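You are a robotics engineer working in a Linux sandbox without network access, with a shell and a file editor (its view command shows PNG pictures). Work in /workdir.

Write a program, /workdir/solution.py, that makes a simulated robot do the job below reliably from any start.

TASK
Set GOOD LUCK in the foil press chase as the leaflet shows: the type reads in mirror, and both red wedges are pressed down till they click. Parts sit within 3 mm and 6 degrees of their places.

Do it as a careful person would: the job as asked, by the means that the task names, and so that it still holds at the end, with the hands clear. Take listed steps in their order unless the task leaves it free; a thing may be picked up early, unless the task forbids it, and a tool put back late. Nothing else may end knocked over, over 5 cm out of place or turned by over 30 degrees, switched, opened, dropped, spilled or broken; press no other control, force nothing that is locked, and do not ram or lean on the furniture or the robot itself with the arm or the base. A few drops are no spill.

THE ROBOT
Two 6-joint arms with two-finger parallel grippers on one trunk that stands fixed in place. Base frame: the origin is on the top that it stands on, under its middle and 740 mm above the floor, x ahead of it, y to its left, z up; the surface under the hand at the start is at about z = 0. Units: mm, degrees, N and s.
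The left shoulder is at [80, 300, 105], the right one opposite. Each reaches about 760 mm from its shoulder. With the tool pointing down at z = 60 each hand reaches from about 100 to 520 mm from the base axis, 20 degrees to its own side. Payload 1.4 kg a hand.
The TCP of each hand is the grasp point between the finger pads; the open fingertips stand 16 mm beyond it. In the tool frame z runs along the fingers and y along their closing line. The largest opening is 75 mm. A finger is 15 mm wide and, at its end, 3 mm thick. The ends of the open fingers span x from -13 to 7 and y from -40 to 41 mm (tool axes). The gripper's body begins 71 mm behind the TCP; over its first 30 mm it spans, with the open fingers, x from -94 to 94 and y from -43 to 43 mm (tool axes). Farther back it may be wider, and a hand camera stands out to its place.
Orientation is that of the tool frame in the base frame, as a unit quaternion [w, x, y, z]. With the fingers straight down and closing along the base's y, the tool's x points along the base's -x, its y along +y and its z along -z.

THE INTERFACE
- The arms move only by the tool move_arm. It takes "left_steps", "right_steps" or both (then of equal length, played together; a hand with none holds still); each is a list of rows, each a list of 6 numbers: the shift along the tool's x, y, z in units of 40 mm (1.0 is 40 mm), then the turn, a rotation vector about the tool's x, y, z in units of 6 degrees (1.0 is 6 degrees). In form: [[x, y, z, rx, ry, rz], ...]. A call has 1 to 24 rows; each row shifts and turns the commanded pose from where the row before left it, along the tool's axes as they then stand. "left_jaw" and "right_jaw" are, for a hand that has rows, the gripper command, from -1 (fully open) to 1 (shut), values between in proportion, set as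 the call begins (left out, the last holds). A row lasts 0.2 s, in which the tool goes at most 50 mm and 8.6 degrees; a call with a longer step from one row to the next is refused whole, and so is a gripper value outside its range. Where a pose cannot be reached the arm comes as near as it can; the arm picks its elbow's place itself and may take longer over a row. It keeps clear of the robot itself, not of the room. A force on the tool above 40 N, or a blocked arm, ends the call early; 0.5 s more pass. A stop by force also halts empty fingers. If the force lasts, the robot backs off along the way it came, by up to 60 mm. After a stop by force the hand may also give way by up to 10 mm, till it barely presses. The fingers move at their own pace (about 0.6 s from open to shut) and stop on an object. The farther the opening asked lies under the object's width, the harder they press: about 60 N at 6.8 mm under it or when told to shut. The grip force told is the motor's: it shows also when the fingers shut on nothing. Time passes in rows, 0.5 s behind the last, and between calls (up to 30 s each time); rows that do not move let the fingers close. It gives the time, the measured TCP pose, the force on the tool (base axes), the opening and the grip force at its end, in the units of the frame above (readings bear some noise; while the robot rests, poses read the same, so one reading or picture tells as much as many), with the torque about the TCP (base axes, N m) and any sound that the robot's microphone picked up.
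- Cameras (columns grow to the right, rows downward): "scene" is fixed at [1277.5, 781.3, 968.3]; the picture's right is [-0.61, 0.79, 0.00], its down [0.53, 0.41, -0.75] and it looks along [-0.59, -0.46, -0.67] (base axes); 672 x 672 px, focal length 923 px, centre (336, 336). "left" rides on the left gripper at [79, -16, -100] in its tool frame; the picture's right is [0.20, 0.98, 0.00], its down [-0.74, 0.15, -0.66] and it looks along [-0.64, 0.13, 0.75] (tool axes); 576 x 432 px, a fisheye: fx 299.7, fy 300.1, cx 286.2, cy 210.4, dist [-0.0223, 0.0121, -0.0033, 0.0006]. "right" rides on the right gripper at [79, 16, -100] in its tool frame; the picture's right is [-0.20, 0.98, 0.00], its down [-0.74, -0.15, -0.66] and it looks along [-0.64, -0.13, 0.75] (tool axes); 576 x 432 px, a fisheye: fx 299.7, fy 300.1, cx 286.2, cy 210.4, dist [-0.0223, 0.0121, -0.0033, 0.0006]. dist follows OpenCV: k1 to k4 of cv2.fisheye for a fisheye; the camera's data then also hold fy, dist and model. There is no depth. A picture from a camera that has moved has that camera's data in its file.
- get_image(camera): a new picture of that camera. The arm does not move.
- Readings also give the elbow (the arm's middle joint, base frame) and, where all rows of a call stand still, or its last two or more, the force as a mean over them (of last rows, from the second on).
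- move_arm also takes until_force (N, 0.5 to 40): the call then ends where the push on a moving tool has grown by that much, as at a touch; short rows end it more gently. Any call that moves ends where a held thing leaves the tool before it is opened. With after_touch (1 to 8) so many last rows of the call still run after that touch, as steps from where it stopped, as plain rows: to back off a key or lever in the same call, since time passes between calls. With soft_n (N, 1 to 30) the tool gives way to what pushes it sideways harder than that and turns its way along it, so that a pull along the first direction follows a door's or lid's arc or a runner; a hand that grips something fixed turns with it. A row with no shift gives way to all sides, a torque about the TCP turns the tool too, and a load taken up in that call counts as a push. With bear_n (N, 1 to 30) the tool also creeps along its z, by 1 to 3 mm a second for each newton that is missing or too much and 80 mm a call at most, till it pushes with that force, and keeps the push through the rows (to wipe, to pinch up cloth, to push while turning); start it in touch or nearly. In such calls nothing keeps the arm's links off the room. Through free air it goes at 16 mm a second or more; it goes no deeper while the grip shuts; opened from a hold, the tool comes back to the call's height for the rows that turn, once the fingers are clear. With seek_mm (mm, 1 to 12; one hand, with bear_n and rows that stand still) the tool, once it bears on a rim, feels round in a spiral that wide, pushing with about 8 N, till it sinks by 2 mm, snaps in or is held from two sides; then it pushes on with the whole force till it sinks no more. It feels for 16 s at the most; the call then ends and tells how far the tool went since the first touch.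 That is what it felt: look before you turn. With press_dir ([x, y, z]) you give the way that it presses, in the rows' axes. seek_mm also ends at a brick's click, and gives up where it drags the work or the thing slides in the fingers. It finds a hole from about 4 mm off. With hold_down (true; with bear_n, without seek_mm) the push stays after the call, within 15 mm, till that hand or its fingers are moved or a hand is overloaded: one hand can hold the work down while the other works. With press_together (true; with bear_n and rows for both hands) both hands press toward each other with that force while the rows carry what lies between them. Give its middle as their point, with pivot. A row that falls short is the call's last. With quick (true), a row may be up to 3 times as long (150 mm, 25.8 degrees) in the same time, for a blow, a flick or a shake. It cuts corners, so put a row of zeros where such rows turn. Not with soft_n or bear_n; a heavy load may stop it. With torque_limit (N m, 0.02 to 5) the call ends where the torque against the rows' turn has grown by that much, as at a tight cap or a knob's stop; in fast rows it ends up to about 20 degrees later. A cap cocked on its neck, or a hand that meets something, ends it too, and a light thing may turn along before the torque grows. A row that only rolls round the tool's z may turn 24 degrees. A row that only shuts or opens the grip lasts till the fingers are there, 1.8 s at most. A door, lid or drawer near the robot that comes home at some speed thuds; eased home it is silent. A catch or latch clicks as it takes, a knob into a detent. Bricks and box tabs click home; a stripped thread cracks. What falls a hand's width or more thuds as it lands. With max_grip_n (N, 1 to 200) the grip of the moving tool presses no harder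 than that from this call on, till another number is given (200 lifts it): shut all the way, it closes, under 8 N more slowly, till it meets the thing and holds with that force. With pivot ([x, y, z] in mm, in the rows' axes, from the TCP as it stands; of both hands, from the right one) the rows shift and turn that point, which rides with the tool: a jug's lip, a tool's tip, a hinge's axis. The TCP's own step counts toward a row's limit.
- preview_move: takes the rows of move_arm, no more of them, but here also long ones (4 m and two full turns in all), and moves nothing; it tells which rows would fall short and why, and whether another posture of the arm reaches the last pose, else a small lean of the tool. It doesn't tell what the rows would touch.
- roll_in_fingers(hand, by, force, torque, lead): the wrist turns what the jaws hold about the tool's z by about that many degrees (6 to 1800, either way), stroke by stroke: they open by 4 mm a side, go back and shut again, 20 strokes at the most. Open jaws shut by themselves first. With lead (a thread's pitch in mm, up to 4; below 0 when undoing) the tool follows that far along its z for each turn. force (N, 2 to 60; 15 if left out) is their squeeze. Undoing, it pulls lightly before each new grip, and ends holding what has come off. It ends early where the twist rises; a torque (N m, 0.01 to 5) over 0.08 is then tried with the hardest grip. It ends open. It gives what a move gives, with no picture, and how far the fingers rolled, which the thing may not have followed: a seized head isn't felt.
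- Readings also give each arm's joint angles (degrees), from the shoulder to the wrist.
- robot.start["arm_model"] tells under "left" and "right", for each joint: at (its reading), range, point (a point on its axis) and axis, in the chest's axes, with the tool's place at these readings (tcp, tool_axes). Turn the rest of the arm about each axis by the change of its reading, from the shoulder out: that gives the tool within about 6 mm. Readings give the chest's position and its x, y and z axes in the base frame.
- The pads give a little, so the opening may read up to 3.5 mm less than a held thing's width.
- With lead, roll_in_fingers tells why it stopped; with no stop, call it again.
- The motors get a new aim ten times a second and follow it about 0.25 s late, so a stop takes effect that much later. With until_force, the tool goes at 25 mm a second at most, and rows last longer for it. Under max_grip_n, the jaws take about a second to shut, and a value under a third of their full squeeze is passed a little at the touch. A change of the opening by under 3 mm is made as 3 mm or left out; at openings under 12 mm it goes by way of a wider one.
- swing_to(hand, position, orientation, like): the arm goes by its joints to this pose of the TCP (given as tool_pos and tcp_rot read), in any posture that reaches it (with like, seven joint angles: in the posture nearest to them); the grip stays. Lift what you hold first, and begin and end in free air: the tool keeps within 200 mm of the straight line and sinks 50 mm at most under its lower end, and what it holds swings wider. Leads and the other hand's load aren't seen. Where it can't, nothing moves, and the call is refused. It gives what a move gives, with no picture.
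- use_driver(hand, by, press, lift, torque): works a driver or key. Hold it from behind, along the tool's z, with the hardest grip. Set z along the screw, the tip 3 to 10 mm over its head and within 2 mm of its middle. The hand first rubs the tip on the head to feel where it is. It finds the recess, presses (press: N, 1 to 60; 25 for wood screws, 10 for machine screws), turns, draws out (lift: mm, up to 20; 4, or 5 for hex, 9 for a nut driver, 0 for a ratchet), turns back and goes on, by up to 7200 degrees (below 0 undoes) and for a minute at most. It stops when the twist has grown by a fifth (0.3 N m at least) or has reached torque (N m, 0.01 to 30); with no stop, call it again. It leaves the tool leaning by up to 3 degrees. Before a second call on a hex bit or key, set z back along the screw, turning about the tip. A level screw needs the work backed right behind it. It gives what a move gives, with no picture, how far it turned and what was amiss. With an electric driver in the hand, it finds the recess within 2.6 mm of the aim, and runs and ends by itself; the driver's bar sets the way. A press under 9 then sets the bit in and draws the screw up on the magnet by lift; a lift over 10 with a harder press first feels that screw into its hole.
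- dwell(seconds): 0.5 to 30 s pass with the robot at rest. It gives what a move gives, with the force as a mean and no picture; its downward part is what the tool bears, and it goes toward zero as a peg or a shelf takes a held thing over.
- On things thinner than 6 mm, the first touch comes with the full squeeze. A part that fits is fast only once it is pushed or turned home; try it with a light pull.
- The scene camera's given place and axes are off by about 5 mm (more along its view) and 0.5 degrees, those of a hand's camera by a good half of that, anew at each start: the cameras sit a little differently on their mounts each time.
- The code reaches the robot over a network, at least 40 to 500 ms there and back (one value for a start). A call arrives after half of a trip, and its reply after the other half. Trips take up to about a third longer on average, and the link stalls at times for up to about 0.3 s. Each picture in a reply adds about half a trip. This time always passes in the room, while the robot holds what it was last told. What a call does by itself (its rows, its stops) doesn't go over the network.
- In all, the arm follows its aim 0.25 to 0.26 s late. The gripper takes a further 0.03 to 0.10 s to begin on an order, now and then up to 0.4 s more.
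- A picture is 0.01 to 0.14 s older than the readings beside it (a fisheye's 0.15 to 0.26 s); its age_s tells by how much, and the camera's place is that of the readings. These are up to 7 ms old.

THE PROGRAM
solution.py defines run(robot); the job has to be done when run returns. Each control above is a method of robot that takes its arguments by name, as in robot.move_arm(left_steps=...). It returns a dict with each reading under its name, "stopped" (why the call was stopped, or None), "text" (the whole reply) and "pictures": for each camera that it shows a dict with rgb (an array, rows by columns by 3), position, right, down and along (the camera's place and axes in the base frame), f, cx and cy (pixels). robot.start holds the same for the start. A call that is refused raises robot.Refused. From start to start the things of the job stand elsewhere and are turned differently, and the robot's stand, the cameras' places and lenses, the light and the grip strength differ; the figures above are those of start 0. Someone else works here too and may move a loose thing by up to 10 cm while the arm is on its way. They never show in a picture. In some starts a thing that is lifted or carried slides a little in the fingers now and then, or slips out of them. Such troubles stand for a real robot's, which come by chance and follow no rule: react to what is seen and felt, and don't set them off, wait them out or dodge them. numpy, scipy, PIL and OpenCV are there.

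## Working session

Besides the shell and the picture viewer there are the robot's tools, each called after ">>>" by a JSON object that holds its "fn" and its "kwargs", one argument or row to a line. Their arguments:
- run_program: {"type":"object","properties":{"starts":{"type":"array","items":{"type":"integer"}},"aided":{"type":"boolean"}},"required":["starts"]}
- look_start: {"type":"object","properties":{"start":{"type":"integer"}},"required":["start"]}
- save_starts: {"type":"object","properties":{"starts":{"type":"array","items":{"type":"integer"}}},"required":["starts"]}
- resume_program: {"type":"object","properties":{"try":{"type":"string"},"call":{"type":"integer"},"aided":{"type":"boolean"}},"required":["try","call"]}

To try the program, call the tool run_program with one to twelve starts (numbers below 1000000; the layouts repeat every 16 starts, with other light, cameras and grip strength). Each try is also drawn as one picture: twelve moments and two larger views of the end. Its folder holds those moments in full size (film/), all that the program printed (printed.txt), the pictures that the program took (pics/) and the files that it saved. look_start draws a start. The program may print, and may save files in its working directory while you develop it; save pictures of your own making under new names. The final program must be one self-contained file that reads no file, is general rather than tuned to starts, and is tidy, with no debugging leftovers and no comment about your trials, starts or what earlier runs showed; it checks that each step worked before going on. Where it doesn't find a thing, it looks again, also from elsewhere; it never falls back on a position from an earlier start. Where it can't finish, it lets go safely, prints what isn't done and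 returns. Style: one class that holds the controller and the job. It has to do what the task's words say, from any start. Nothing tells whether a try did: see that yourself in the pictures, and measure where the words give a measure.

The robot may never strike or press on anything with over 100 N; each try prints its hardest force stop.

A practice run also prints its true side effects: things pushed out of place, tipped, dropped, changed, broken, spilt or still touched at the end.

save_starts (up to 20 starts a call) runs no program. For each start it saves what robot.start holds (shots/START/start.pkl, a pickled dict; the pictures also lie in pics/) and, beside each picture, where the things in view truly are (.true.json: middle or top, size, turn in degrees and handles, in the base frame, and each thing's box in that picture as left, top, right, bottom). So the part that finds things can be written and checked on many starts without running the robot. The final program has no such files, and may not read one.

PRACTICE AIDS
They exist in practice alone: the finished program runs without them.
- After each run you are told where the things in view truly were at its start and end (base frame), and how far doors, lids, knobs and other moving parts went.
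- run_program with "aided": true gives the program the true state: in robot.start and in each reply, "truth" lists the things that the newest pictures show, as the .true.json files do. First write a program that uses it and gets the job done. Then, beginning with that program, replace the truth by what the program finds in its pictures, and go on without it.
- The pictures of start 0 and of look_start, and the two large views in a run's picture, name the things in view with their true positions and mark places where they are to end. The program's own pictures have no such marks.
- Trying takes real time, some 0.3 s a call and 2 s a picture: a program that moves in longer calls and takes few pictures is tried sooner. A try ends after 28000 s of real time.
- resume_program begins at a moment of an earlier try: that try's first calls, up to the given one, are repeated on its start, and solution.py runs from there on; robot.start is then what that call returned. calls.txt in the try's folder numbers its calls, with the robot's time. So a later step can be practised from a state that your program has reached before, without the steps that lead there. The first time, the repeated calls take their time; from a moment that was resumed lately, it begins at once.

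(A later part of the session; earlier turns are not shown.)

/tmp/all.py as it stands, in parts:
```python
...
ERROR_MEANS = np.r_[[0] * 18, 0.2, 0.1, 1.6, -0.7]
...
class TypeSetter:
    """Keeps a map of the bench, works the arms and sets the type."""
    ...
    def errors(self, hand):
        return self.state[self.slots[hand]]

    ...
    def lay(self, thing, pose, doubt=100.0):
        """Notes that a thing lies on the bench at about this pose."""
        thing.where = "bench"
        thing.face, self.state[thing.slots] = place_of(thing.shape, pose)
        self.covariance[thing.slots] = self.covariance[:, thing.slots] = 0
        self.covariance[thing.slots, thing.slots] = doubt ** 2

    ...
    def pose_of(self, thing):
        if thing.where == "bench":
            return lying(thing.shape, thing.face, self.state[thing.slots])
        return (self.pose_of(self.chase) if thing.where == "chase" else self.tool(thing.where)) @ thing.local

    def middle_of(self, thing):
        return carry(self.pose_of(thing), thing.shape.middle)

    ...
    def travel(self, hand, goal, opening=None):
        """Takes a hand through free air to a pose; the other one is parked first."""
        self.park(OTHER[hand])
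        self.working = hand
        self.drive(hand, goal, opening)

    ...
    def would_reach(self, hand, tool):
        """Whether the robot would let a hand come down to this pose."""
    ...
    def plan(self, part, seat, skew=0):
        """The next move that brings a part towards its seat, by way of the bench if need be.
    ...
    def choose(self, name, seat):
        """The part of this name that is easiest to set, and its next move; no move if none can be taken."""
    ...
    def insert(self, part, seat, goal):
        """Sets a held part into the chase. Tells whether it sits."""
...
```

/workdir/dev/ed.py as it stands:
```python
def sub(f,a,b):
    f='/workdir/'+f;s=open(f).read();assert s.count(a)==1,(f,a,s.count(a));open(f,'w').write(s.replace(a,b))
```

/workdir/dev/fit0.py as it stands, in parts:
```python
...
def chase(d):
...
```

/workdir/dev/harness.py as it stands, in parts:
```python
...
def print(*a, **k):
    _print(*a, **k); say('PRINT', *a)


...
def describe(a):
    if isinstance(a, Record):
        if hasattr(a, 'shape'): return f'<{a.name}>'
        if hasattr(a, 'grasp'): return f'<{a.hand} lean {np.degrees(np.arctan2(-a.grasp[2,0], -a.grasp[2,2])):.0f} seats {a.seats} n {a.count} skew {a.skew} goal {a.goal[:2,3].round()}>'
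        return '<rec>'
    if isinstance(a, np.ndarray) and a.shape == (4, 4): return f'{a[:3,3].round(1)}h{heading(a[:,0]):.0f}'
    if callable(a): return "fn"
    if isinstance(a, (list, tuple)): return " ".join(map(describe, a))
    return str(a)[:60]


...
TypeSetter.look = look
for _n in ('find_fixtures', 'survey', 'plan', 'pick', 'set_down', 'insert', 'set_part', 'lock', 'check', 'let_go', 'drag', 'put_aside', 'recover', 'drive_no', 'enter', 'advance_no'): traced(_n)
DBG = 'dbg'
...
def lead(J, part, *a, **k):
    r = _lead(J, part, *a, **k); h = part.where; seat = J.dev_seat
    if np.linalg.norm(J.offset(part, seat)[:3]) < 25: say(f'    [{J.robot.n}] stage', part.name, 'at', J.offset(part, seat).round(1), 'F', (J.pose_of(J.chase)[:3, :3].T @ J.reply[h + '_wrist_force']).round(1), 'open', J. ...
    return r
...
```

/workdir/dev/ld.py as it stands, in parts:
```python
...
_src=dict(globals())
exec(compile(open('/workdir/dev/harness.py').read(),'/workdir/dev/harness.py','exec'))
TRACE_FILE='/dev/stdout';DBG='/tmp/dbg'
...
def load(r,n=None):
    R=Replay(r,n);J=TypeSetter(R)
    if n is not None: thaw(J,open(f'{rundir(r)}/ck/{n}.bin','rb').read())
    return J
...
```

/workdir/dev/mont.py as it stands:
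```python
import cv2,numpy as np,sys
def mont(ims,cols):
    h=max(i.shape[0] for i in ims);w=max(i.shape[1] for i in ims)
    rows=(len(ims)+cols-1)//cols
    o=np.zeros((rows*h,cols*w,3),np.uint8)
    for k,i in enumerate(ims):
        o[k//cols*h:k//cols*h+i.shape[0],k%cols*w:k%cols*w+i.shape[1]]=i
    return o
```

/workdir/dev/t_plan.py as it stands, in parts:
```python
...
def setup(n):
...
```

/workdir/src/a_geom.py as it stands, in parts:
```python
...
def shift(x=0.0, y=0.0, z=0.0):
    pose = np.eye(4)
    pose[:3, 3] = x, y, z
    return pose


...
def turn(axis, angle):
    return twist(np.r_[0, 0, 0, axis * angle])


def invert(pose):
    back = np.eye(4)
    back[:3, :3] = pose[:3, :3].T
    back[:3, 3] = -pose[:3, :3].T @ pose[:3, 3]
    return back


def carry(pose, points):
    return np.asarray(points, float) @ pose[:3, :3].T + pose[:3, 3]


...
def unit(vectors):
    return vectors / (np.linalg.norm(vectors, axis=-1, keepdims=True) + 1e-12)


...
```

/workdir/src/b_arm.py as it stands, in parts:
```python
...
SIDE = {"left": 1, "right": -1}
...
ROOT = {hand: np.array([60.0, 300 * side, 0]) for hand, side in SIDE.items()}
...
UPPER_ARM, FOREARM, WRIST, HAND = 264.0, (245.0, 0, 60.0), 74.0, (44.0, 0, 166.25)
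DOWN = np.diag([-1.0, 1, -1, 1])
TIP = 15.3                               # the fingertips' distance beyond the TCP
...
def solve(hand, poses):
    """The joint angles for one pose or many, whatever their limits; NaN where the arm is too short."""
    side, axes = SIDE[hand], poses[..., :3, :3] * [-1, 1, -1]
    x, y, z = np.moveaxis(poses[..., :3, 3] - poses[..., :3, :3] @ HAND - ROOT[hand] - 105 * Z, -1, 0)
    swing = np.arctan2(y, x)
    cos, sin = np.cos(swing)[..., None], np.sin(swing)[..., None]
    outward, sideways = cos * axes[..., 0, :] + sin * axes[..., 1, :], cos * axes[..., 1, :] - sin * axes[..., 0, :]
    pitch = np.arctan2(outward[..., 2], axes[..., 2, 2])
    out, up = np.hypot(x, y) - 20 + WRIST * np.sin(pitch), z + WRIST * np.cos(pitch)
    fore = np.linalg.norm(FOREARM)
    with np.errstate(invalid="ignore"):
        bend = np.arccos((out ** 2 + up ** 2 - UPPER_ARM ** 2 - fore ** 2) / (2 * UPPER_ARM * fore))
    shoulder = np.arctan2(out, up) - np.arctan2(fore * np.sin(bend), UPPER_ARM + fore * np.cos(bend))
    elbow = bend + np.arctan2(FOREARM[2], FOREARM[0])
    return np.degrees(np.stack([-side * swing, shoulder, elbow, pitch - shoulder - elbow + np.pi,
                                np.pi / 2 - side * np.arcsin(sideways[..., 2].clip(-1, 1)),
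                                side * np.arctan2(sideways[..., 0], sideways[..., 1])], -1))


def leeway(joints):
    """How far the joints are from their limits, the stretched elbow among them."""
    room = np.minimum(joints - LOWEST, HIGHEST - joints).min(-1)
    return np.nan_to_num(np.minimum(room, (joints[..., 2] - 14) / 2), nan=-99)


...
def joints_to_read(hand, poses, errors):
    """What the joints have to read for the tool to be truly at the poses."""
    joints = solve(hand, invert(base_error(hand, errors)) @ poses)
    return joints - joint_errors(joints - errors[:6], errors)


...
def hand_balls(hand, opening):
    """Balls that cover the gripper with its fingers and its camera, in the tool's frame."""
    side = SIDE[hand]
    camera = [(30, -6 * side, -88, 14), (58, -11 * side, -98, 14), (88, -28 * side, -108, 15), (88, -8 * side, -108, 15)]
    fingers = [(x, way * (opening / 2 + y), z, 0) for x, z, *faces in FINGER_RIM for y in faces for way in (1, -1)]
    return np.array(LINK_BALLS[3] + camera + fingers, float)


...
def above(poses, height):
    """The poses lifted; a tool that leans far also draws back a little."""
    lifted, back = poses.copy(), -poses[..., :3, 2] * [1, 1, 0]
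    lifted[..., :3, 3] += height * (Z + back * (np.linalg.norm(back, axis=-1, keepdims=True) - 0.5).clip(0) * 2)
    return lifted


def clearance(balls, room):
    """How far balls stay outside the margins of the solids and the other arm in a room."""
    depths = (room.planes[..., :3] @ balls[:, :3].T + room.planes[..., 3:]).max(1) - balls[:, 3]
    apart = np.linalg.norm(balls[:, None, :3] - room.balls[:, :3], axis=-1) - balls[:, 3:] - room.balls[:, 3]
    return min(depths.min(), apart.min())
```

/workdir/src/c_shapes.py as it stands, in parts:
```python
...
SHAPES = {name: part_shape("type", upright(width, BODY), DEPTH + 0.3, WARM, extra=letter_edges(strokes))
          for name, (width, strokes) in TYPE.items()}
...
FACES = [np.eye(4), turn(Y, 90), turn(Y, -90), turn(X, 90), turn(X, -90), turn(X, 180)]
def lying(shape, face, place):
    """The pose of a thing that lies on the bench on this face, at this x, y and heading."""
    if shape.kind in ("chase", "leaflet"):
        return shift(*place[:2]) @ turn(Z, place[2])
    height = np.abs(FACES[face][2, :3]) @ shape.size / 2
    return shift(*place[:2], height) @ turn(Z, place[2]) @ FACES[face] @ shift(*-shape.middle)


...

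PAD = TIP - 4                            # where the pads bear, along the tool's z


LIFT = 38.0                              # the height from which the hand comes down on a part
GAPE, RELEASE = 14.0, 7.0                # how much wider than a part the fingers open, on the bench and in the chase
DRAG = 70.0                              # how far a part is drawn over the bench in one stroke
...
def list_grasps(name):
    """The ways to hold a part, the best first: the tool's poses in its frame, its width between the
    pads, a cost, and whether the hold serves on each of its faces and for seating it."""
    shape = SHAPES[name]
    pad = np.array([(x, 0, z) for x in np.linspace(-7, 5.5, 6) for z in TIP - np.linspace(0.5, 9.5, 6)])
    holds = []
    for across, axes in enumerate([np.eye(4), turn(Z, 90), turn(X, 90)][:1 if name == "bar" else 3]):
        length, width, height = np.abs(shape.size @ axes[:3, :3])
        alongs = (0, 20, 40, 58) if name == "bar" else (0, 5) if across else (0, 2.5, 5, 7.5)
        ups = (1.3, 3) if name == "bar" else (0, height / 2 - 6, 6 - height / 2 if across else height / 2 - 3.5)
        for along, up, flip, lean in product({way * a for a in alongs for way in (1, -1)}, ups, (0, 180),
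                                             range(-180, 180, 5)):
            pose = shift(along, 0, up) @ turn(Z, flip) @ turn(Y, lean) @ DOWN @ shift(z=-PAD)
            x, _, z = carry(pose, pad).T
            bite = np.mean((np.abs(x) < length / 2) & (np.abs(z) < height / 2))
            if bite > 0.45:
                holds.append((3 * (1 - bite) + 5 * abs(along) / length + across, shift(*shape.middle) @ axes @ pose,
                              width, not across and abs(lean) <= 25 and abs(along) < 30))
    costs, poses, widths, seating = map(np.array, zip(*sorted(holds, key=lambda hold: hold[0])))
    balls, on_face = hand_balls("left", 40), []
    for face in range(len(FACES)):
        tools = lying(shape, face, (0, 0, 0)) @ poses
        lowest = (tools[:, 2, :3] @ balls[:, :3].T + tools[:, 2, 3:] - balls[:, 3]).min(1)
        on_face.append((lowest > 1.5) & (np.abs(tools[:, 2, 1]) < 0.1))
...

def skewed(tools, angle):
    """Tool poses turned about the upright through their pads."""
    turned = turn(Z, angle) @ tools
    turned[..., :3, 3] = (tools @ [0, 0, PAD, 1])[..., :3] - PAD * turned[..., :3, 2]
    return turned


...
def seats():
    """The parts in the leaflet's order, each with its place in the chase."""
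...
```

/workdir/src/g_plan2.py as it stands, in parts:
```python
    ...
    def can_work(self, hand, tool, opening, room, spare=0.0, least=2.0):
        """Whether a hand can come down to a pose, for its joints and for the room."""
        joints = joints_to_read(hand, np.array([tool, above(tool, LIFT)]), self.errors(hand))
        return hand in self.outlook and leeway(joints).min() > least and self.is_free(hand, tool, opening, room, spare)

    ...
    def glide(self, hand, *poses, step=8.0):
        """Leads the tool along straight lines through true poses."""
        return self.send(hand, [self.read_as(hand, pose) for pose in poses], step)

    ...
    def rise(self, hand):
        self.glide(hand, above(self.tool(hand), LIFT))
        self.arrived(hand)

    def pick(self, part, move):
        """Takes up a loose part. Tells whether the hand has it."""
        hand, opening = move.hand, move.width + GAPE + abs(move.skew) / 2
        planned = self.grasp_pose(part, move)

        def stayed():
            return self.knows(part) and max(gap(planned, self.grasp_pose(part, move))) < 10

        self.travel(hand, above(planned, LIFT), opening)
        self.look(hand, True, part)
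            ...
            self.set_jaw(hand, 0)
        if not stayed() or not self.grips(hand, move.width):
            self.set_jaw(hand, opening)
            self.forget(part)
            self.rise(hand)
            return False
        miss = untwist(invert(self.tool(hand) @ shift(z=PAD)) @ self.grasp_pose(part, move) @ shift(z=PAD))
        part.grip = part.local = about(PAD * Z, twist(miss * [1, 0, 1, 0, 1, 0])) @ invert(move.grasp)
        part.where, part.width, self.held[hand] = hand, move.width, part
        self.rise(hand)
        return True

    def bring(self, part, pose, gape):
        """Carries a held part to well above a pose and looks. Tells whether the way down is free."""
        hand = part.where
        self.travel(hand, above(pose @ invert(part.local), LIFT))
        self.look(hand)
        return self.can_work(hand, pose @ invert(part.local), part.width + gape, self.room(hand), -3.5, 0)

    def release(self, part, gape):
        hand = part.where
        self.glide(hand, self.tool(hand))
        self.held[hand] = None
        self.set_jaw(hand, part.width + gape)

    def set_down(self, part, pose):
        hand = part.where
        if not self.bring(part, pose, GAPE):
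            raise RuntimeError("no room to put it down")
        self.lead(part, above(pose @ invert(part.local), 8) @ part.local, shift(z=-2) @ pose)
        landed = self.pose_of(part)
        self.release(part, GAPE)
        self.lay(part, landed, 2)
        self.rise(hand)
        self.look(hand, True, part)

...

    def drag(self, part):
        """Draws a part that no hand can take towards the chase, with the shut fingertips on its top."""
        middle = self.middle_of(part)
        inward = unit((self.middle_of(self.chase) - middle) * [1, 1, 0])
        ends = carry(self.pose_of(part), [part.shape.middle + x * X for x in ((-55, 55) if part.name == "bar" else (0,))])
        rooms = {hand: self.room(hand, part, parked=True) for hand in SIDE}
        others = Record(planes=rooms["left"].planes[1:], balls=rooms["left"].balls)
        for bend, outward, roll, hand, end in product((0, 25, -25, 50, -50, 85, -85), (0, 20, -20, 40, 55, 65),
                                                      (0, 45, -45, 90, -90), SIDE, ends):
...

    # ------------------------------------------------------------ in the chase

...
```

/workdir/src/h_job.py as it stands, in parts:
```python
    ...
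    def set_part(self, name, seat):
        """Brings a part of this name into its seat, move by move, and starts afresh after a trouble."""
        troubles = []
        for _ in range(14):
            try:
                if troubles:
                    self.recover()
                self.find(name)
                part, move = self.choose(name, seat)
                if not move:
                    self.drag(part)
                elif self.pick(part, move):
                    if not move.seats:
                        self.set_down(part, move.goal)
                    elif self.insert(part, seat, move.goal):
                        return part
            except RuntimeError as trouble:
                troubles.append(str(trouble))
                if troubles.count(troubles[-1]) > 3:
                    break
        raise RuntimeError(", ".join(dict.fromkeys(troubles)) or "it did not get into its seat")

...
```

```bash
cd /workdir && python - <<'E'
exec(open('dev/ed.py').read())
sub('src/b_arm.py','''"""The joint angles for one pose or many, whatever their limits; NaN where the arm is too short."""''','''"""The joint angles for one pose or many, whatever their limits; too far off, the elbow overstretches."""''')
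sub('src/b_arm.py','''    with np.errstate(invalid="ignore"):
        bend = np.arccos((out ** 2 + up ** 2 - UPPER_ARM ** 2 - fore ** 2) / (2 * UPPER_ARM * fore))
''','''    stretch = (out ** 2 + up ** 2 - UPPER_ARM ** 2 - fore ** 2) / (2 * UPPER_ARM * fore)
    bend = np.arccos(stretch.clip(-1, 1)) - 4.5 * (stretch - 1).clip(0)
''')
sub('src/b_arm.py','np.nan_to_num(np.minimum(room, (joints[..., 2] - 14) / 2), nan=-99)','np.minimum(room, (joints[..., 2] - 14) / 2)')
sub('src/b_arm.py','''(np.linalg.norm(back, axis=-1, keepdims=True) - 0.5).clip(0) * 2)''','''(4 * np.linalg.norm(back, axis=-1, keepdims=True) - 1.5).clip(0, 0.9))''')
sub('src/g_plan2.py','''self.lead(part, above(pose @ invert(part.local), 8) @ part.local, shift(z=-2) @ pose)''','''self.lead(part, shift(z=8) @ pose, shift(z=-2) @ pose)''')
s=open('src/g_plan2.py').read()
a=s.index('    def drag(self');b=s.index('    # ------------------------------------------------------------ in the chase')
s=s[:a]+'''    def plan_drag(self, part):
        """A slight hold on a part, and a stroke that draws it over the bench towards the chase."""
        pose, middle = self.pose_of(part), self.middle_of(part)
        inward = unit((self.middle_of(self.chase) - middle) * [1, 1, 0])
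        ends = carry(pose, [part.shape.middle + x * X for x in ((-55, 0, 55) if part.name == "bar" else (0,))])
        rooms = {hand: self.room(hand, part, parked=True) for hand in SIDE}
        others = Record(planes=rooms["left"].planes[1:], balls=rooms["left"].balls)
        strokes = [carry(turn(Z, bend), DRAG * inward) for bend in (0, 25, -25, 50, -50, 85, -85)]
        strokes = [stroke for stroke in strokes if clearance(np.array(
            [np.r_[(end + share * stroke)[:2], 5, 17] for end in ends for share in (0.3, 0.65, 1)]), others) > 0]
        nips = list_nips(part.name, part.face, self.random)
        for hand in sorted(SIDE, key=lambda hand: np.linalg.norm(middle - ROOT[hand])):
            tools = skewed(pose @ nips.poses, nips.skews)
            room = leeway(joints_to_read(hand, np.array([tools, above(tools, LIFT)]), self.errors(hand))).min(0)
            for index in np.argsort(nips.costs + (10 - room).clip(0) / 4 + 99 * (room < 1.5))[:min(400, sum(room > 1.5))]:
                tool, opening = tools[index], nips.widths[index] + GAPE + abs(nips.skews[index]) / 2
                for stroke in strokes if self.can_work(hand, tool, opening, rooms[hand], 0, 1.5) else ():
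                    if (all(self.can_work(hand, shift(*share * stroke) @ tool, opening, rooms[hand]) for share in (0.5, 1))
                            and self.would_reach(hand, tool)):
                        return Record(hand=hand, grasp=nips.poses[index], width=nips.widths[index],
                                      skew=nips.skews[index], stroke=stroke)
        raise RuntimeError("it is out of reach")

    def drag(self, part):
        """Draws a part that no hand can take up to where one can."""
        move = self.plan_drag(part)
        if self.grip(part, move):
            self.glide(move.hand, shift(*move.stroke + Z) @ self.tool(move.hand))
            self.leave(part, 5)

'''+s[b:]
open('src/g_plan2.py','w').write(s)
sub('src/g_plan2.py','''    def pick(self, part, move):
        """Takes up a loose part. Tells whether the hand has it."""''','''    def grip(self, part, move):
        """Shuts the fingers on a loose part. Tells whether they have it."""''')
sub('src/g_plan2.py','''self.held[hand] = hand, move.width, part
        self.rise(hand)
''','''self.held[hand] = hand, move.width, part
''')
sub('src/g_plan2.py','''        hand = part.where
        self.travel(hand, above(pose @ invert(part.local), LIFT))''','''        hand = part.where
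        self.travel(hand, above(pose @ invert(part.local), LIFT))''')
sub('src/g_plan2.py','''        hand = part.where
        if not self.bring(part, pose, GAPE):''','''        if not self.bring(part, pose, GAPE):''')
sub('src/g_plan2.py','''        landed = self.pose_of(part)
        self.release(part, GAPE)
        self.lay(part, landed, 2)
''','''        self.leave(part, 2)

    def leave(self, part, doubt):
        """Lets go of a part that stands on the bench, and looks where it is."""
        hand, landed = part.where, self.pose_of(part)
        self.release(part, GAPE)
        self.lay(part, landed, doubt)
''')
sub('src/h_job.py','''                elif self.pick(part, move):
''','''                elif self.grip(part, move):
                    self.rise(move.hand)
''')
sub('src/c_shapes.py','''def skewed(tools, angle):
    """Tool poses turned about the upright through their pads."""
    turned = turn(Z, angle) @ tools
''','''def list_nips(name, face, random, count=30000):
    """Holds with the very fingertips, canted and askew, that are good for drawing a part along."""
    shape = SHAPES[name]
    size = np.abs(FACES[face][:3, :3]) @ shape.size
    across = random.choice(np.nonzero(size[1::-1] < 30)[0], count)
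    length, width = size[across], size[1 - across]
    along, up, skews, cant, lean = random.uniform((-90, 3, -35, -22, -55), (90, size[2], 35, 22, 50), (count, 5)).T
    flip = random.choice((0, 180), count)
    poses = turns("ZXY", np.c_[flip, cant, lean]) @ DOWN @ shift(z=-PAD)
    poses[:, :3, 3] += np.c_[np.sin(np.radians(along)) * length / 2, 0 * up, up]
    pads = poses[:, None, None, :3, 1] * np.outer(width, (0.5, -0.5))[..., None, None]
    x, _, z = np.moveaxis(pads + (PAD_POINTS @ poses[:, :3, :3].transpose(0, 2, 1) + poses[:, None, :3, 3])[:, None], -1, 0)
    bite = ((np.abs(x) < length[:, None, None] / 2) & (z < size[2])).mean(2).min(1)
    balls = hand_balls("left", 45)
    kept = (bite > 0.2) & ((poses[:, 2, :3] @ balls[:, :3].T + poses[:, 2, 3:] - balls[:, 3]).min(1) > 1.5)
    poses = invert(lying(shape, face, (0, 0, 0))) @ turns("Z", 90 * across[:, None]) @ poses
    return Record(poses=poses[kept], widths=width[kept], skews=skews[kept],
                  costs=((skews / 25) ** 2 + (cant / 15) ** 2 + (lean / 40) ** 2 - 4 * bite)[kept])


def skewed(tools, angles):
    """Tool poses turned about the upright through their pads."""
    turned = turns("Z", np.asarray(angles)[..., None]) @ tools
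''')
sub('src/c_shapes.py','''    pad = np.array([(x, 0, z) for x in np.linspace(-7, 5.5, 6) for z in TIP - np.linspace(0.5, 9.5, 6)])
''','')
sub('src/c_shapes.py','carry(pose, pad).T','carry(pose, PAD_POINTS).T')
sub('src/c_shapes.py','''PAD = TIP - 4                            # where the pads bear, along the tool's z


''','''PAD = TIP - 4                            # where the pads bear, along the tool's z
PAD_POINTS = np.array([(x, 0, z) for x in np.linspace(-7, 5.5, 6) for z in TIP - np.linspace(0.5, 9.5, 6)])
''')
sub('src/a_geom.py','''def invert(pose):''','''def turns(axes, angles):
    """The poses of one or many sets of Euler angles."""
    poses = np.tile(np.eye(4), angles.shape[:-1] + (1, 1))
    poses[..., :3, :3] = Rotation.from_euler(axes, angles, degrees=True).as_matrix()
    return poses


def invert(pose):''')
sub('dev/harness.py',"'plan', 'pick',","'plan', 'grip', 'plan_drag',")
sub('dev/harness.py',"""        if hasattr(a, 'grasp'):""","""        if hasattr(a, 'stroke'): return f'<{a.hand} nip {a.grasp[:3, 3].round()} z {a.grasp[:3, 2].round(2)} skew {a.skew:.0f} stroke {a.stroke.round()}>'
        if hasattr(a, 'grasp'):""")
E
grep -n "turns" src/*.py; cat dev/lib.py | head -20
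```

```text
src/a_geom.py:45:def turns(axes, angles):
src/c_shapes.py:268:    poses = turns("ZXY", np.c_[flip, cant, lean]) @ DOWN @ shift(z=-PAD)
src/c_shapes.py:275:    poses = invert(lying(shape, face, (0, 0, 0))) @ turns("Z", 90 * across[:, None]) @ poses
src/c_shapes.py:282:    turned = turns("Z", np.asarray(angles)[..., None]) @ tools
src/c_shapes.py:288:    """The cheapest way from row 0 to a goal row, by turns along a row and a column: (row, column) pairs."""
src/d_vision.py:120:    """Slides each pose's edges over the picture. Returns (score, pose) pairs, the best first."""
src/d_vision.py:148:    """Looks across each edge sample for its step. Returns the offsets and whether there is one."""
src/d_vision.py:166:    along the given axes and three turns round them, through the shape's middle."""
src/d_vision2.py:15:    """Looks all over the bench for the chase or the leaflet. Returns the best fit, if it is good."""
src/d_vision2.py:108:    """Finds out what lies at a spot. Returns its name and its fit, or None."""
src/e_state.py:161:        """How far a thing may show from where it is expected: three shifts and three turns."""
src/e_state.py:181:        turns = np.arange(-1, 1.01, 0.25) * 2.5 * doubt[5] if doubt[5] > 1 else [0]
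src/e_state.py:182:        poses = [about(middle, turn(Z, angle)) @ pose for angle in turns]
src/g_plan2.py:192:        along, across, up, *turns = np.abs(self.offset(part, seat))
src/g_plan2.py:193:        return along < 6 and across < 3.5 and up < (8 if part.name == "wedge" else 4) and max(turns) < 7
import glob,pickle,json,sys
sys.path.insert(0,'/workdir/dev')
from mont import mont
for _f in sorted(glob.glob('/workdir/src/[a-d]_*.py')): exec(compile(open(_f).read(),_f,'exec'))
np.set_printoptions(precision=2,suppress=True,linewidth=170)
def crop(view,pose,shape,r=50,s=4,draw=True,others=(),txt=None):
    c=pixels_of(view,pose,shape.middle);o=np.round(c-r).astype(int)
    M=np.float32([[s,0,(-o[0]+.5)*s-.5],[0,s,(-o[1]+.5)*s-.5]])
    im=cv2.warpAffine(view.image,M,(int(2*r*s),int(2*r*s)),flags=cv2.INTER_CUBIC).clip(0,255).astype(np.uint8)[:,:,::-1].copy()
    if draw:
        for a in visible_edges(view,shape,pose,others).pixels: cv2.circle(im,tuple(np.round(((a-o+.5)*s-.5)*16).astype(int)),16,(255,255,0),-1,cv2.LINE_AA,4)
    if txt: cv2.putText(im,txt,(3,14),0,.5,(0,255,255))
    return im
def truth_name(t):
    n=t['name'].split();return n[1].upper() if n[0]=='letter' else n[-1]
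def truth_pose(t):
    T=shift(*t['centre'][:2])@turn(Z,t['yaw'])
    return T@shift(10.5,0,7)@turn(Y,-90) if truth_name(t)=='wedge' and t['tilt']>45 else T
```

```bash
cd /workdir && sed -i 's/turns("/euler("/; s/^def turns(/def euler(/' src/a_geom.py src/c_shapes.py && cat > dev/t_hard.py <<'E'
import sys,os;sys.path.insert(0,'/workdir/dev');os.chdir('/workdir')
__name__='x';exec(open('/workdir/dev/t_plan.py').read())
TypeSetter.would_reach=lambda *a: True
def attempt(J,p,seat):
    s=''
    for k in range(7):
        t=time.time();q,m=J.choose(p.name,seat)
        if not m:
            try: m=J.plan_drag(p)
            except RuntimeError as e: return s+f'FAIL {J.middle_of(p).round()}'
            T=skewed(J.pose_of(p)@m.grasp,m.skew);s+=f'[nip {m.hand[0]} z{T[:3,2].round(2)} sk{m.skew:.0f} {m.stroke[:2].round()} {time.time()-t:.0f}s] '
            J.lay(p,shift(*m.stroke)@T@invert(m.grasp));continue
        T=J.pose_of(p)@m.grasp;s+=f"{m.hand[0]}{np.degrees(np.arcsin(T[2,0])):.0f}s{m.skew}({time.time()-t:.0f}s) "
        if m.seats: return s
        J.lay(p,m.goal)
    return s+'LOOP'
if not sys.argv[1:]:
  for n,name,xy in((2,'spacer',(143,-279)),(3,'wedge',(707,-346)),(0,'bar',(796,248)),(13,'C',(753,182)),(0,'O',(703,166)),(0,'K',(652,7))):
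    for dx in (-30,-20,0,20):
        J=setup(n);p=min(J.parts,key=lambda p:np.linalg.norm(J.middle_of(p)[:2]-xy))
        for o in J.parts:
            if o.name==name and o is not p: o.seat=np.eye(4)
        for h in SIDE: J.state[J.slots[h][12]]=dx
        print(n,name,dx,attempt(J,p,[s for k,s in seats() if k==name][0]),flush=True)
else:
  for name in sys.argv[1:]:
    for face in range(6):
        J=setup(12);p=[p for p in J.parts if p.name==name][0]
        for o in J.parts:
            if o.name==name and o is not p: o.seat=np.eye(4)
        J.lay(p,lying(p.shape,face,(200,-130,25)))
        print(name,face,attempt(J,p,[s for k,s in seats() if k==name][0]),flush=True)
E
(timeout 550 python dev/t_hard.py > /tmp/h1.txt 2>&1 &  timeout 550 python dev/t_hard.py spacer L wedge bar > /tmp/h2.txt 2>&1; wait); tail -n 30 /tmp/h1.txt /tmp/h2.txt | cut -c1-220
```

```text
==> /tmp/h1.txt <==
Traceback (most recent call last):
  File "/workdir/dev/t_hard.py", line 24, in <module>
    print(n,name,dx,attempt(J,p,[s for k,s in seats() if k==name][0]),flush=True)
                    ~~~~~~~^^^^^^^^^^^^^^^^^^^^^^^^^^^^^^^^^^^^^^^^^^
  File "/workdir/dev/t_hard.py", line 7, in attempt
    t=time.time();q,m=J.choose(p.name,seat)
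                      ~~~~~~~~^^^^^^^^^^^^^
  File "<string>", line 558, in choose
AttributeError: 'TypeSetter' object has no attribute 'loose'. Did you mean: 'loosen'?

==> /tmp/h2.txt <==
Traceback (most recent call last):
  File "/workdir/dev/t_hard.py", line 32, in <module>
    print(name,face,attempt(J,p,[s for k,s in seats() if k==name][0]),flush=True)
                    ~~~~~~~^^^^^^^^^^^^^^^^^^^^^^^^^^^^^^^^^^^^^^^^^^
  File "/workdir/dev/t_hard.py", line 7, in attempt
    t=time.time();q,m=J.choose(p.name,seat)
                      ~~~~~~~~^^^^^^^^^^^^^
  File "<string>", line 558, in choose
AttributeError: 'TypeSetter' object has no attribute 'loose'. Did you mean: 'loosen'?
```

```bash
cd /workdir && sed -i 's/\[e-g\]_/[e-h]_/' dev/t_plan.py; export OMP_NUM_THREADS=1 OPENBLAS_NUM_THREADS=1; (timeout 550 python dev/t_hard.py > /tmp/h1.txt 2>&1 &  timeout 550 python dev/t_hard.py spacer L wedge bar > /tmp/h2.txt 2>&1; wait); tail -n 30 /tmp/h1.txt /tmp/h2.txt | cut -c1-220
```

```text
==> /tmp/h1.txt <==
2 spacer -30 [nip r z[-0.13 -0.13 -0.98] sk6 [31. 63.] 5s] r25s0(1s) r-5s0(1s) 
2 spacer -20 [nip r z[-0.13 -0.13 -0.98] sk6 [31. 63.] 4s] r25s0(1s) r-5s0(1s) 
2 spacer 0 [nip r z[-0.13 -0.13 -0.98] sk6 [31. 63.] 5s] r25s0(1s) r-5s0(1s) 
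2 spacer 20 FAIL [ 143. -279.   10.]
3 wedge -30 r-50s0(1s) r-50s0(1s) r0s0(1s) 
3 wedge -20 r-50s0(1s) r-50s0(1s) r0s0(1s) 
3 wedge 0 r-45s0(1s) r-50s0(1s) r0s0(1s) 
3 wedge 20 r-40s0(1s) r-50s0(1s) r0s0(1s) 
0 bar -30 FAIL [796. 248.   5.]
0 bar -20 FAIL [796. 248.   5.]
0 bar 0 FAIL [796. 248.   5.]
0 bar 20 FAIL [796. 248.   5.]
13 C -30 FAIL [753. 182.  11.]
13 C -20 FAIL [753. 182.  11.]
13 C 0 [nip l z[ 0.79 -0.05 -0.62] sk10 [-49.  50.] 1s] l-45s0(0s) l-5s0(1s) 
13 C 20 [nip l z[ 0.75  0.05 -0.66] sk11 [-49.  50.] 1s] l-40s0(1s) l-5s0(1s) 
0 O -30 l-50s15(1s) l-10s0(1s) 
0 O -20 l-50s0(0s) l-5s0(1s) 
0 O 0 l-45s0(1s) l-5s0(1s) 
0 O 20 l-45s0(1s) l0s0(1s) 
0 K -30 [nip l z[ 0.81 -0.07 -0.58] sk-17 [-68.  16.] 1s] l-45s0(0s) l-10s0(1s) 
0 K -20 l-50s-15(1s) l-10s0(1s) 
0 K 0 l-50s15(0s) l-5s0(1s) 
0 K 20 l-50s15(1s) l-5s0(1s) 

==> /tmp/h2.txt <==
spacer 0 l-5s0(1s) 
spacer 1 [nip r z[-0.06  0.03 -1.  ] sk0 [-21.  67.] 8s] [nip r z[-0.07 -0.05 -1.  ] sk11 [11. 69.] 8s] [nip l z[-0.02  0.06 -1.  ] sk-10 [  1. -70.] 8s] [nip r z[ 0.12  0.08 -0.99] sk11 [ 7. 70.] 9s] [nip l z[-0.05  0.0
spacer 2 [nip r z[-0.06  0.03 -1.  ] sk0 [-21.  67.] 8s] [nip r z[-0.07 -0.05 -1.  ] sk11 [11. 69.] 9s] [nip l z[-0.02  0.06 -1.  ] sk-10 [  1. -70.] 8s] [nip r z[ 0.12  0.08 -0.99] sk11 [ 7. 70.] 7s] [nip l z[-0.05  0.0
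spacer 3 r0s0(4s) r40s0(2s) r-5s0(1s) 
spacer 4 r40s0(2s) r-5s0(1s) 
spacer 5 [nip r z[-0.06  0.03 -1.  ] sk0 [10. 69.] 14s] [nip r z[ 0.06 -0.05 -1.  ] sk8 [ 1. 70.] 13s] [nip l z[-0.08 -0.06 -1.  ] sk-5 [ -3. -70.] 15s] [nip r z[-0.01 -0.07 -1.  ] sk-2 [ 2. 70.] 13s] [nip l z[ 0.03 -0.1
L 0 l-5s0(1s) 
L 1 l-5s0(10s) l40s0(2s) r0s0(2s) 
L 2 l-5s0(10s) l40s0(2s) r0s0(2s) 
L 3 r0s0(7s) r40s0(3s) r0s0(1s) 
L 4 r40s0(2s) r0s0(2s) 
```

```bash
cd /workdir && cat > /tmp/b.py <<'E'
import sys,os;sys.path.insert(0,'/workdir/dev');os.chdir('/workdir')
__name__='x';exec(open('/workdir/dev/t_plan.py').read())
for n,xy,h in((0,(796,248),'left'),(13,(753,182),'left')):
    J=setup(n);p=min(J.parts,key=lambda p:np.linalg.norm(J.middle_of(p)[:2]-xy))
    N=list_nips(p.name,p.face,J.random,100000);T=skewed(J.pose_of(p)@N.poses,N.skews)
    Q=joints_to_read(h,T,J.errors(h));Q2=joints_to_read(h,above(T,LIFT),J.errors(h));L=np.minimum(leeway(Q),leeway(Q2));print(len(T),p.name,J.state[p.slots])
    for i in np.argsort(-L)[:5]: print(L[i].round(1),Q[i].round(),Q2[i].round(),(T[i]@[0,0,TIP,1])[:3].round(),T[i,:3,2],T[i,:3,1],N.skews[i].round())
G=list_grasps('spacer')
ln=np.degrees(np.arctan2(-G.poses[:,2,0],-G.poses[:,2,2]))
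for f in (0,1): print(f,sorted(set(np.round(G.poses[G.on_face[f]&(G.widths>24)][:,0,2],2))), (G.on_face[0]&G.on_face[1]).sum())
print(ERROR_MEANS)
E
python /tmp/b.py 2>&1 | tail -20 | cut -c1-250
```

```text
4277 bar [796. 248. -29.]
-9.3 [ -1.  87.  -5.  50.  74. -16.] [ -2.  66.  29.  38.  73. -17.] [747. 276.   7.] [ 0.7  -0.26 -0.67] [0.37 0.93 0.02] 7.0
-31.2 [  4. 100. -29.  58.  93.  -1.] [ 4. 79.  5. 45. 93. -1.] [773. 263.   7.] [ 0.76 -0.   -0.65] [0.04 1.   0.04] 27.0
-34.6 [ -4.  91. -12.  72.  73. 153.] [ -4.  87. -11.  76.  73. 152.] [747. 275.   6.] [ 0.45 -0.25 -0.86] [-0.47 -0.88  0.02] 1.0
-36.9 [ -1. 102. -35.  69.  73. -17.] [ -2.  85. -10.  60.  72. -18.] [752. 273.   6.] [ 0.66 -0.28 -0.69] [0.39 0.92 0.  ] 6.0
-38.9 [ -3. 103. -35.  85.  76. 150.] [ -3.  99. -37.  90.  75. 150.] [757. 270.   6.] [ 0.45 -0.22 -0.87] [-0.5  -0.87 -0.03] -1.0
37441 C [753. 182. 179.]
15.5 [ 11.  64.  45.  14. 100.  29.] [ 11.  53.  58.  13. 101.  29.] [748. 182.  15.] [ 0.83  0.02 -0.56] [-0.24  0.92 -0.31] 15.0
14.7 [ 11.  65.  43.  15. 102.  31.] [ 12.  54.  56.  14. 102.  32.] [749. 182.  15.] [ 0.82  0.05 -0.57] [-0.28  0.91 -0.32] 18.0
14.1 [ 8. 65. 42. 16. 87. 18.] [ 8. 54. 56. 14. 87. 18.] [746. 182.  15.] [ 0.8  -0.17 -0.58] [-0.    0.96 -0.28] 1.0
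12.4 [ 7. 67. 39. 17. 86. 23.] [ 7. 55. 54. 15. 85. 23.] [751. 181.  17.] [ 0.8  -0.18 -0.57] [-0.05  0.93 -0.36] 4.0
12.0 [ 8. 68. 38. 17. 86. 14.] [ 8. 55. 54. 14. 86. 14.] [754. 181.  16.] [ 0.81 -0.18 -0.56] [ 0.05  0.97 -0.24] -2.0
0 [np.float64(-0.77), np.float64(-0.71), np.float64(-0.64), np.float64(-0.57), np.float64(-0.5), np.float64(-0.42), np.float64(-0.34), np.float64(-0.26), np.float64(-0.17), np.float64(-0.09), np.float64(0.0), np.float64(0.09), np.float64(0.17), np.fl
1 [np.float64(0.64), np.float64(0.71), np.float64(0.77), np.float64(0.82), np.float64(0.87), np.float64(0.91), np.float64(0.94), np.float64(0.97), np.float64(0.98), np.float64(1.0)] 0
[ 0.   0.   0.   0.   0.   0.   0.   0.   0.   0.   0.   0.   0.   0.   0.   0.   0.   0.   0.2  0.1  1.6 -0.7]
```

```bash
cd /workdir && for r in 008_start0 008_start1 008_start15 013_start12 018_start16 018_start18 018_start20 018_start31; do echo $r; grep -h -E '^    (left|right) \[' runs/$r/trace.txt runs/$r/printed.txt 2>/dev/null | head -2 | sed 's/[][]//g' | awk '{print "  ",$1,"offs",$2,$3,$4,$5,$6,$7,"base",$14,$15,$16,$17,$18,$19}'; done; python - <<'E'
import pickle
for n in (0,1,12):
    S=pickle.load(open(f'/workdir/shots/{n}/start.pkl','rb'));m=S['arm_model']['left']
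    print(str(m)[:900] if n==0 else '', S['chest position'] if 'chest position' in S else '')
E
```

```text
008_start0
   left offs 0.01 0.42 -0.12 0.64 0.66 -1.73 base 4.15 -3.26 -1.56 0.11 -0.84 0.
   right offs 0. -0.01 -0.01 0. -0. 0. base 0.14 0.01 0.71 0. -0.01 0.
008_start1
   left offs -1.11 0.32 0.23 3.53 -4.53 3.21 base 17.04 9.91 -1.7 0.38 -0.51 0.1
   right offs -0.06 -0.07 -0.22 -1.18 0.45 2.24 base -4.29 -2.48 1.76 -0.06 -0.05 -0.01
008_start15
   left offs -0.29 -0.09 -0.3 -2.11 -0.74 -1.15 base -9.32 -0.33 -1.41 0.15 -0.5 0.03
   right offs -0.16 0.71 0.28 1.34 -1.29 2.87 base 8.63 -4.88 -1.25 -0.31 -1.35 -0.01
013_start12
   left offs 0.39 0.62 0.35 2.81 1.95 3.83 base 15.39 -0.68 -2.65 -0.28 -1.3 -0.04
   right offs 0.3 -0.42 0.49 -1.05 1.4 2.55 base -0.84 -2.15 3.91 -0.19 -0.1 0.07
018_start16
   left offs 0.44 -0.11 -0.69 0.83 0.5 -1.67 base -19.89 -5.11 -1.91 0.68 -0.04 -0.04
   right offs 0. -0.01 -0.01 0. -0. 0. base 0.14 0.01 0.71 0. -0.01 0.
018_start18
   left offs 0.37 0.59 0.19 2.47 0.96 -0.95 base 12.39 8.22 -2.02 0.19 -0.97 -0.03
   right offs -0.34 0.47 -0.27 2.62 -1.48 1.12 base 10.27 5.12 -2.91 -0.24 -0.75 -0.03
018_start20
   left offs 0.29 0.79 0.4 0.19 1.27 0.4 base 5.51 0.75 0.05 -0.15 -1.24 -0.03
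   right offs -0.4 0.66 0.3 1.65 -1.97 0.08 base 10.74 -0.97 -0.23 0.13 -0.92 -0.04
018_start31
   left offs -0.13 0.32 0.19 -3.03 -0.69 -1.12 base -7.36 -0.82 2.55 -0. -0.64 0.01
   right offs -0.09 0.41 0.58 0.98 -1.37 2.69 base 10.75 -6.76 -1.97 -0.11 -1.35 -0.01
{'at': [0.34, 25.77, 0.0, 75.63, 79.92, 89.84, 0.37], 'range': [[-148.0, 173.0], [-88.0, 118.0], [0.0, 0.0], [2.0, 175.0], [-88.0, 88.0], [2.0, 178.0], [-118.0, 118.0]], 'point': [[60.0, 300.0, -40.9], [80.0, 299.9, 0.0], [80.0, 299.9, 0.0], [194.8, 299.2, 237.8], [446.8, 297.7, 248.1], [484.6, 297.5, 173.2], [444.3, 297.6, 138.9]], 'axis': [[0.0, 0.0, -1.0], [0.0059, 1.0, 0.0], [0.0, 0.0, 0.0], [0.0059, 1.0, 0.0], [0.0059, 1.0, 0.0], [0.9997, -0.0059, -0.0231], [0.0231, 0.0026, 0.9997]], 'slides': [False, False, False, False, False, False, False], 'tcp': [397.3, 297.3, 8.9], 'tool_axes': [[-0.9997, -0.0005, 0.0231], [-0.0006, 1.0, -0.0026], [-0.0231, -0.0026, -0.9997]]} [-0.1, 0.0, 104.9]
 [0.0, 0.1, 105.0]
 [-0.0, 0.2, 104.9]
```

```bash
cd /workdir && cat > /tmp/b.py <<'E'
import sys,os;sys.path.insert(0,'/workdir/dev');os.chdir('/workdir')
from lib import *
balls=hand_balls('left',40)
for name in('spacer','wedge','L'):
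    S=SHAPES[name];res=[];L,W,H=S.size
    for along,up,flip,lean in product(np.arange(-7,7.1,1),np.arange(0,9,1.),(0,180),np.arange(-56,57,1)):
        if abs(lean)<33: continue
        pose=shift(along,0,up)@turn(Z,flip)@turn(Y,lean)@DOWN@shift(z=-PAD);x,_,z=carry(pose,PAD_POINTS).T
        bite=np.mean((abs(x)<L/2)&(abs(z)<H/2))
        if bite<.3: continue
        low=[(lambda T:(balls[:,:3]@T[2,:3]+T[2,3]-balls[:,3]).min())(lying(S,f,(0,0,0))@shift(*S.middle)@pose) for f in(0,1)]
        if min(low)>1.5: res.append((round(bite,2),np.round(low,1),along,up,flip,lean))
    print(name,len(res))
    for r in sorted(res,key=lambda r:-r[0]-.03*min(r[1]))[:5]+[r for r in sorted(res,key=lambda r:-r[0]) if r[5]%5==0][:4]: print('  ',*r)
E
python /tmp/b.py 2>&1 | tail -40 | cut -c1-250
```

```text
spacer 21
   0.44 [2.  1.8] -4.0 6.0 0 -53
   0.44 [2.4 1.7] -4.0 5.0 180 39
   0.42 [2.4 1.8] -3.0 7.0 180 40
   0.42 [3.4 1.7] -4.0 6.0 180 39
   0.36 [2.4 2.7] -5.0 5.0 180 39
   0.42 [2.4 1.8] -3.0 7.0 180 40
   0.36 [2.4 2.8] -4.0 7.0 180 40
   0.33 [3.4 1.8] -3.0 8.0 180 40
   0.31 [2.4 3.8] -5.0 7.0 180 40
wedge 102
   0.72 [2.4 1.7] -3.0 4.0 180 39
   0.67 [2.  1.8] -3.0 5.0 0 -53
   0.67 [3.4 1.7] -3.0 5.0 180 39
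   0.67 [1.6 1.8] -5.0 2.0 0 -52
   0.64 [2.6 1.8] -5.0 3.0 0 -52
   0.64 [2.4 1.8] -2.0 6.0 180 40
   0.61 [3.4 1.8] -2.0 7.0 180 40
   0.58 [2.4 2.8] -3.0 6.0 180 40
   0.56 [3.4 2.8] -3.0 7.0 180 40
L 298
   0.97 [1.8 2.4] -1.0 3.0 180 39
   0.94 [3.  2.6] -3.0 3.0 0 -52
   0.97 [2.  1.6] -2.0 2.0 0 -52
   0.97 [3.  1.6] -2.0 3.0 0 -52
   0.94 [2.8 2.4] -1.0 4.0 180 39
   0.92 [1.8 2.6] 0.0 5.0 180 40
   0.92 [1.8 1.6] 1.0 5.0 180 40
   0.89 [1.8 4.6] -2.0 5.0 180 40
   0.89 [1.8 3.6] -1.0 5.0 180 40
```

```bash
cd /workdir && python - <<'E'
exec(open('dev/ed.py').read())
sub('src/c_shapes.py','else (0, 2.5, 5, 7.5)','else (0, 3, 5, 7.5)')
sub('src/c_shapes.py','else height / 2 - 3.5)','else height / 2 - 3)')
sub('src/c_shapes.py','if bite > 0.45:','if bite > 0.4:')
s=open('src/c_shapes.py').read()
a=s.index('def list_nips');b=s.index('def skewed')
s=s[:a]+'''def make_nips(shape, face, draws):
    """Holds with the very fingertips, canted and askew, from rows of seven numbers between -1 and 1.

    Such a hold can draw a part along; its fault tells by how much it misses the part or meets the bench."""
    size = np.abs(FACES[face][:3, :3]) @ shape.size
    across = np.where(size[:2].max() > 30, size[1] > 30, draws[:, 0] > 0).astype(int)
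    length, width = size[across], size[1 - across]
    skews, cant, lean = (draws[:, 4:] * [35, 35, 55]).T
    poses = euler("ZXY", np.c_[180 * (draws[:, 1] > 0), cant, lean]) @ DOWN @ shift(z=-PAD)
    poses[:, 0, 3] += draws[:, 2] * (length / 2 + 3)
    poses[:, 2, 3] += (draws[:, 3] + 1) * size[2] / 2
    pads = (PAD_POINTS @ poses[:, :3, :3].transpose(0, 2, 1) + poses[:, None, :3, 3]
            + np.multiply.outer((0.5, -0.5), width[:, None] * poses[:, :3, 1])[:, :, None])
    inside = np.minimum(length[:, None] / 2 - np.abs(pads[..., 0]), size[2] - pads[..., 2])
    bite = np.sort(inside)[..., -4].min(0)
    balls = hand_balls("left", size[:2].min() + GAPE)
    lowest = (poses[:, 2, :3] @ balls[:, :3].T + poses[:, 2, 3:] - balls[:, 3]).min(1)
    return Record(poses=invert(lying(shape, face, (0, 0, 0))) @ euler("Z", 90 * across[:, None]) @ poses,
                  widths=width, skews=skews, faults=(2 - bite).clip(0) + (1.5 - lowest).clip(0),
                  costs=(skews / 25) ** 2 + (cant / 15) ** 2 + (lean / 40) ** 2 - bite.clip(0, 6) / 2)


'''+s[b:]
open('src/c_shapes.py','w').write(s)
s=open('src/g_plan2.py').read()
a=s.index('        nips = list_nips');b=s.index('                tool, opening = tools[index]')
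s=s[:a]+'''        for hand in sorted(SIDE, key=lambda hand: np.linalg.norm(middle - ROOT[hand])):
            draws = self.random.uniform(-1, 1, (12000, 7))
            for spread in (0.2, 0.1, 0.05, 0.03, 0.02, 0.02):
                nips = make_nips(part.shape, part.face, draws)
                tools = skewed(pose @ nips.poses, nips.skews)
                room = leeway(joints_to_read(hand, np.array([tools, above(tools, LIFT)]), self.errors(hand))).min(0)
                faults = nips.faults + (1.6 - room).clip(0)
                if sum(faults == 0) > 1000:
                    break
                best = draws[np.argsort(faults, kind="stable")[:300]]
                draws = self.random.normal(np.tile(best, (40, 1)), spread).clip(-1, 1)
            costs = nips.costs + (10 - room).clip(0) / 4
            for index in sorted(np.nonzero(faults == 0)[0][:1500], key=costs.__getitem__):
'''+s[b:]
open('src/g_plan2.py','w').write(s)
E
sed -i 's/for dx in (-30,-20,0,20)/for dx in (-25,-15,-5,10,20)/; s/(3,.wedge.,(707,-346)),//; s/,(0,.O.,(703,166)),(0,.K.,(652,7))//; s/for face in range(6)/for face in (range(1,6) if name in TYPE else (1,3) if name!="wedge" else (2,3,5))/' dev/t_hard.py
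export OMP_NUM_THREADS=1 OPENBLAS_NUM_THREADS=1; (timeout 450 python dev/t_hard.py > /tmp/h1.txt 2>&1 &  timeout 450 python dev/t_hard.py spacer wedge bar L > /tmp/h2.txt 2>&1; wait); tail -n 30 /tmp/h1.txt /tmp/h2.txt | cut -c1-220
```

```text
==> /tmp/h1.txt <==
2 spacer -25 [nip r z[-0.19 -0.02 -0.98] sk-10 [31. 63.] 8s] r20s0(2s) r0s0(2s) 
2 spacer -15 [nip r z[-0.19 -0.02 -0.98] sk-10 [31. 63.] 8s] r20s0(1s) r0s0(2s) 
2 spacer -5 [nip r z[-0.19 -0.02 -0.98] sk-10 [31. 63.] 10s] r20s0(1s) r0s0(2s) 
2 spacer 10 [nip r z[-0.43 -0.02 -0.9 ] sk3 [31. 63.] 6s] r25s0(1s) r0s0(2s) 
2 spacer 20 [nip r z[-0.42  0.12 -0.9 ] sk9 [31. 63.] 5s] l-35s0(1s) l-5s0(2s) 
0 bar -25 FAIL [796. 248.   5.]
0 bar -15 FAIL [796. 248.   5.]
0 bar -5 [nip l z[ 0.77 -0.1  -0.63] sk22 [-68. -16.] 1s] [nip l z[ 0.69 -0.07 -0.72] sk1 [-67. -21.] 1s] [nip l z[ 0.45 -0.02 -0.89] sk2 [-69.   9.] 4s] l-25s0(0s) 
0 bar 10 [nip l z[ 0.74 -0.21 -0.64] sk13 [-68. -16.] 1s] [nip l z[ 0.61 -0.12 -0.79] sk5 [-68. -19.] 1s] l-20s0(1s) l-5s0(0s) 
0 bar 20 [nip l z[ 0.7  -0.3  -0.65] sk5 [-68. -16.] 1s] [nip l z[ 0.55 -0.25 -0.8 ] sk-1 [-68. -17.] 1s] l-20s0(1s) l-5s0(0s) 
13 C -25 FAIL [753. 182.  11.]
13 C -15 [nip l z[ 0.83 -0.09 -0.55] sk10 [-49.  50.] 2s] l-45s0(0s) l-5s0(1s) 
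13 C -5 [nip l z[ 0.81 -0.11 -0.58] sk6 [-49.  50.] 1s] l-45s0(1s) l-5s0(1s) 
13 C 10 [nip l z[ 0.79 -0.08 -0.61] sk5 [-49.  50.] 1s] l-40s0(1s) l-5s0(2s) 
13 C 20 [nip l z[ 0.76  0.09 -0.64] sk9 [-49.  50.] 1s] l-40s0(1s) l-5s0(1s) 

==> /tmp/h2.txt <==
```

```bash
cd /workdir; cat > /tmp/b.py <<'E'
import sys,os;sys.path.insert(0,'/workdir/dev');os.chdir('/workdir')
__name__='x';exec(open('/workdir/dev/t_plan.py').read())
import cProfile,pstats
for name,face in (('spacer',1),('L',5)):
    J=setup(12);p=[p for p in J.parts if p.name==name][0];J.lay(p,lying(p.shape,face,(200,-130,25)))
    G=list_grasps(name);print(len(G.poses),(G.on_face[0]&G.on_face[face]).sum())
    pr=cProfile.Profile();pr.enable();t=time.time()
    m=J.plan(p,[s for k,s in seats() if k==name][0]);pr.disable();print(name,m and m.count,time.time()-t,flush=True)
    pstats.Stats(pr).sort_stats('cumtime').print_stats(9)
E
timeout 300 python /tmp/b.py 2>&1 | grep -v '^$' | tail -40 | cut -c1-150
```

```text
4884 1
spacer None 9.932216167449951
         1313900 function calls (1313844 primitive calls) in 9.932 seconds
   Ordered by: cumulative time
   List reduced from 269 to 9 due to restriction <9>
   ncalls  tottime  percall  cumtime  percall filename:lineno(function)
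        1    0.025    0.025    9.932    9.932 <string>:505(plan)
      300    1.648    0.005    7.716    0.026 /workdir/src/c_shapes.py:289(cheapest_chain)
      301    5.647    0.019    5.647    0.019 {method 'nonzero' of 'numpy.ndarray' objects}
     1227    0.016    0.000    1.498    0.001 <string>:518(fits)
     1227    0.007    0.000    1.388    0.001 <string>:475(is_free)
     2592    0.003    0.000    1.309    0.001 {built-in method builtins.all}
     2853    0.006    0.000    1.303    0.000 <string>:478(<genexpr>)
5586 0
L None 21.852661609649658
         2326046 function calls in 21.852 seconds
   Ordered by: cumulative time
   List reduced from 228 to 9 due to restriction <9>
   ncalls  tottime  percall  cumtime  percall filename:lineno(function)
        1    0.054    0.054   21.852   21.852 <string>:505(plan)
      300    3.619    0.012   17.151    0.057 /workdir/src/c_shapes.py:289(cheapest_chain)
      301   12.885    0.043   12.885    0.043 {method 'nonzero' of 'numpy.ndarray' objects}
     1630    0.024    0.000    2.892    0.002 <string>:518(fits)
     1630    0.010    0.000    2.722    0.002 <string>:475(is_free)
     3440    0.005    0.000    2.610    0.001 {built-in method builtins.all}
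     4785    0.011    0.000    2.602    0.001 <string>:478(<genexpr>)
```

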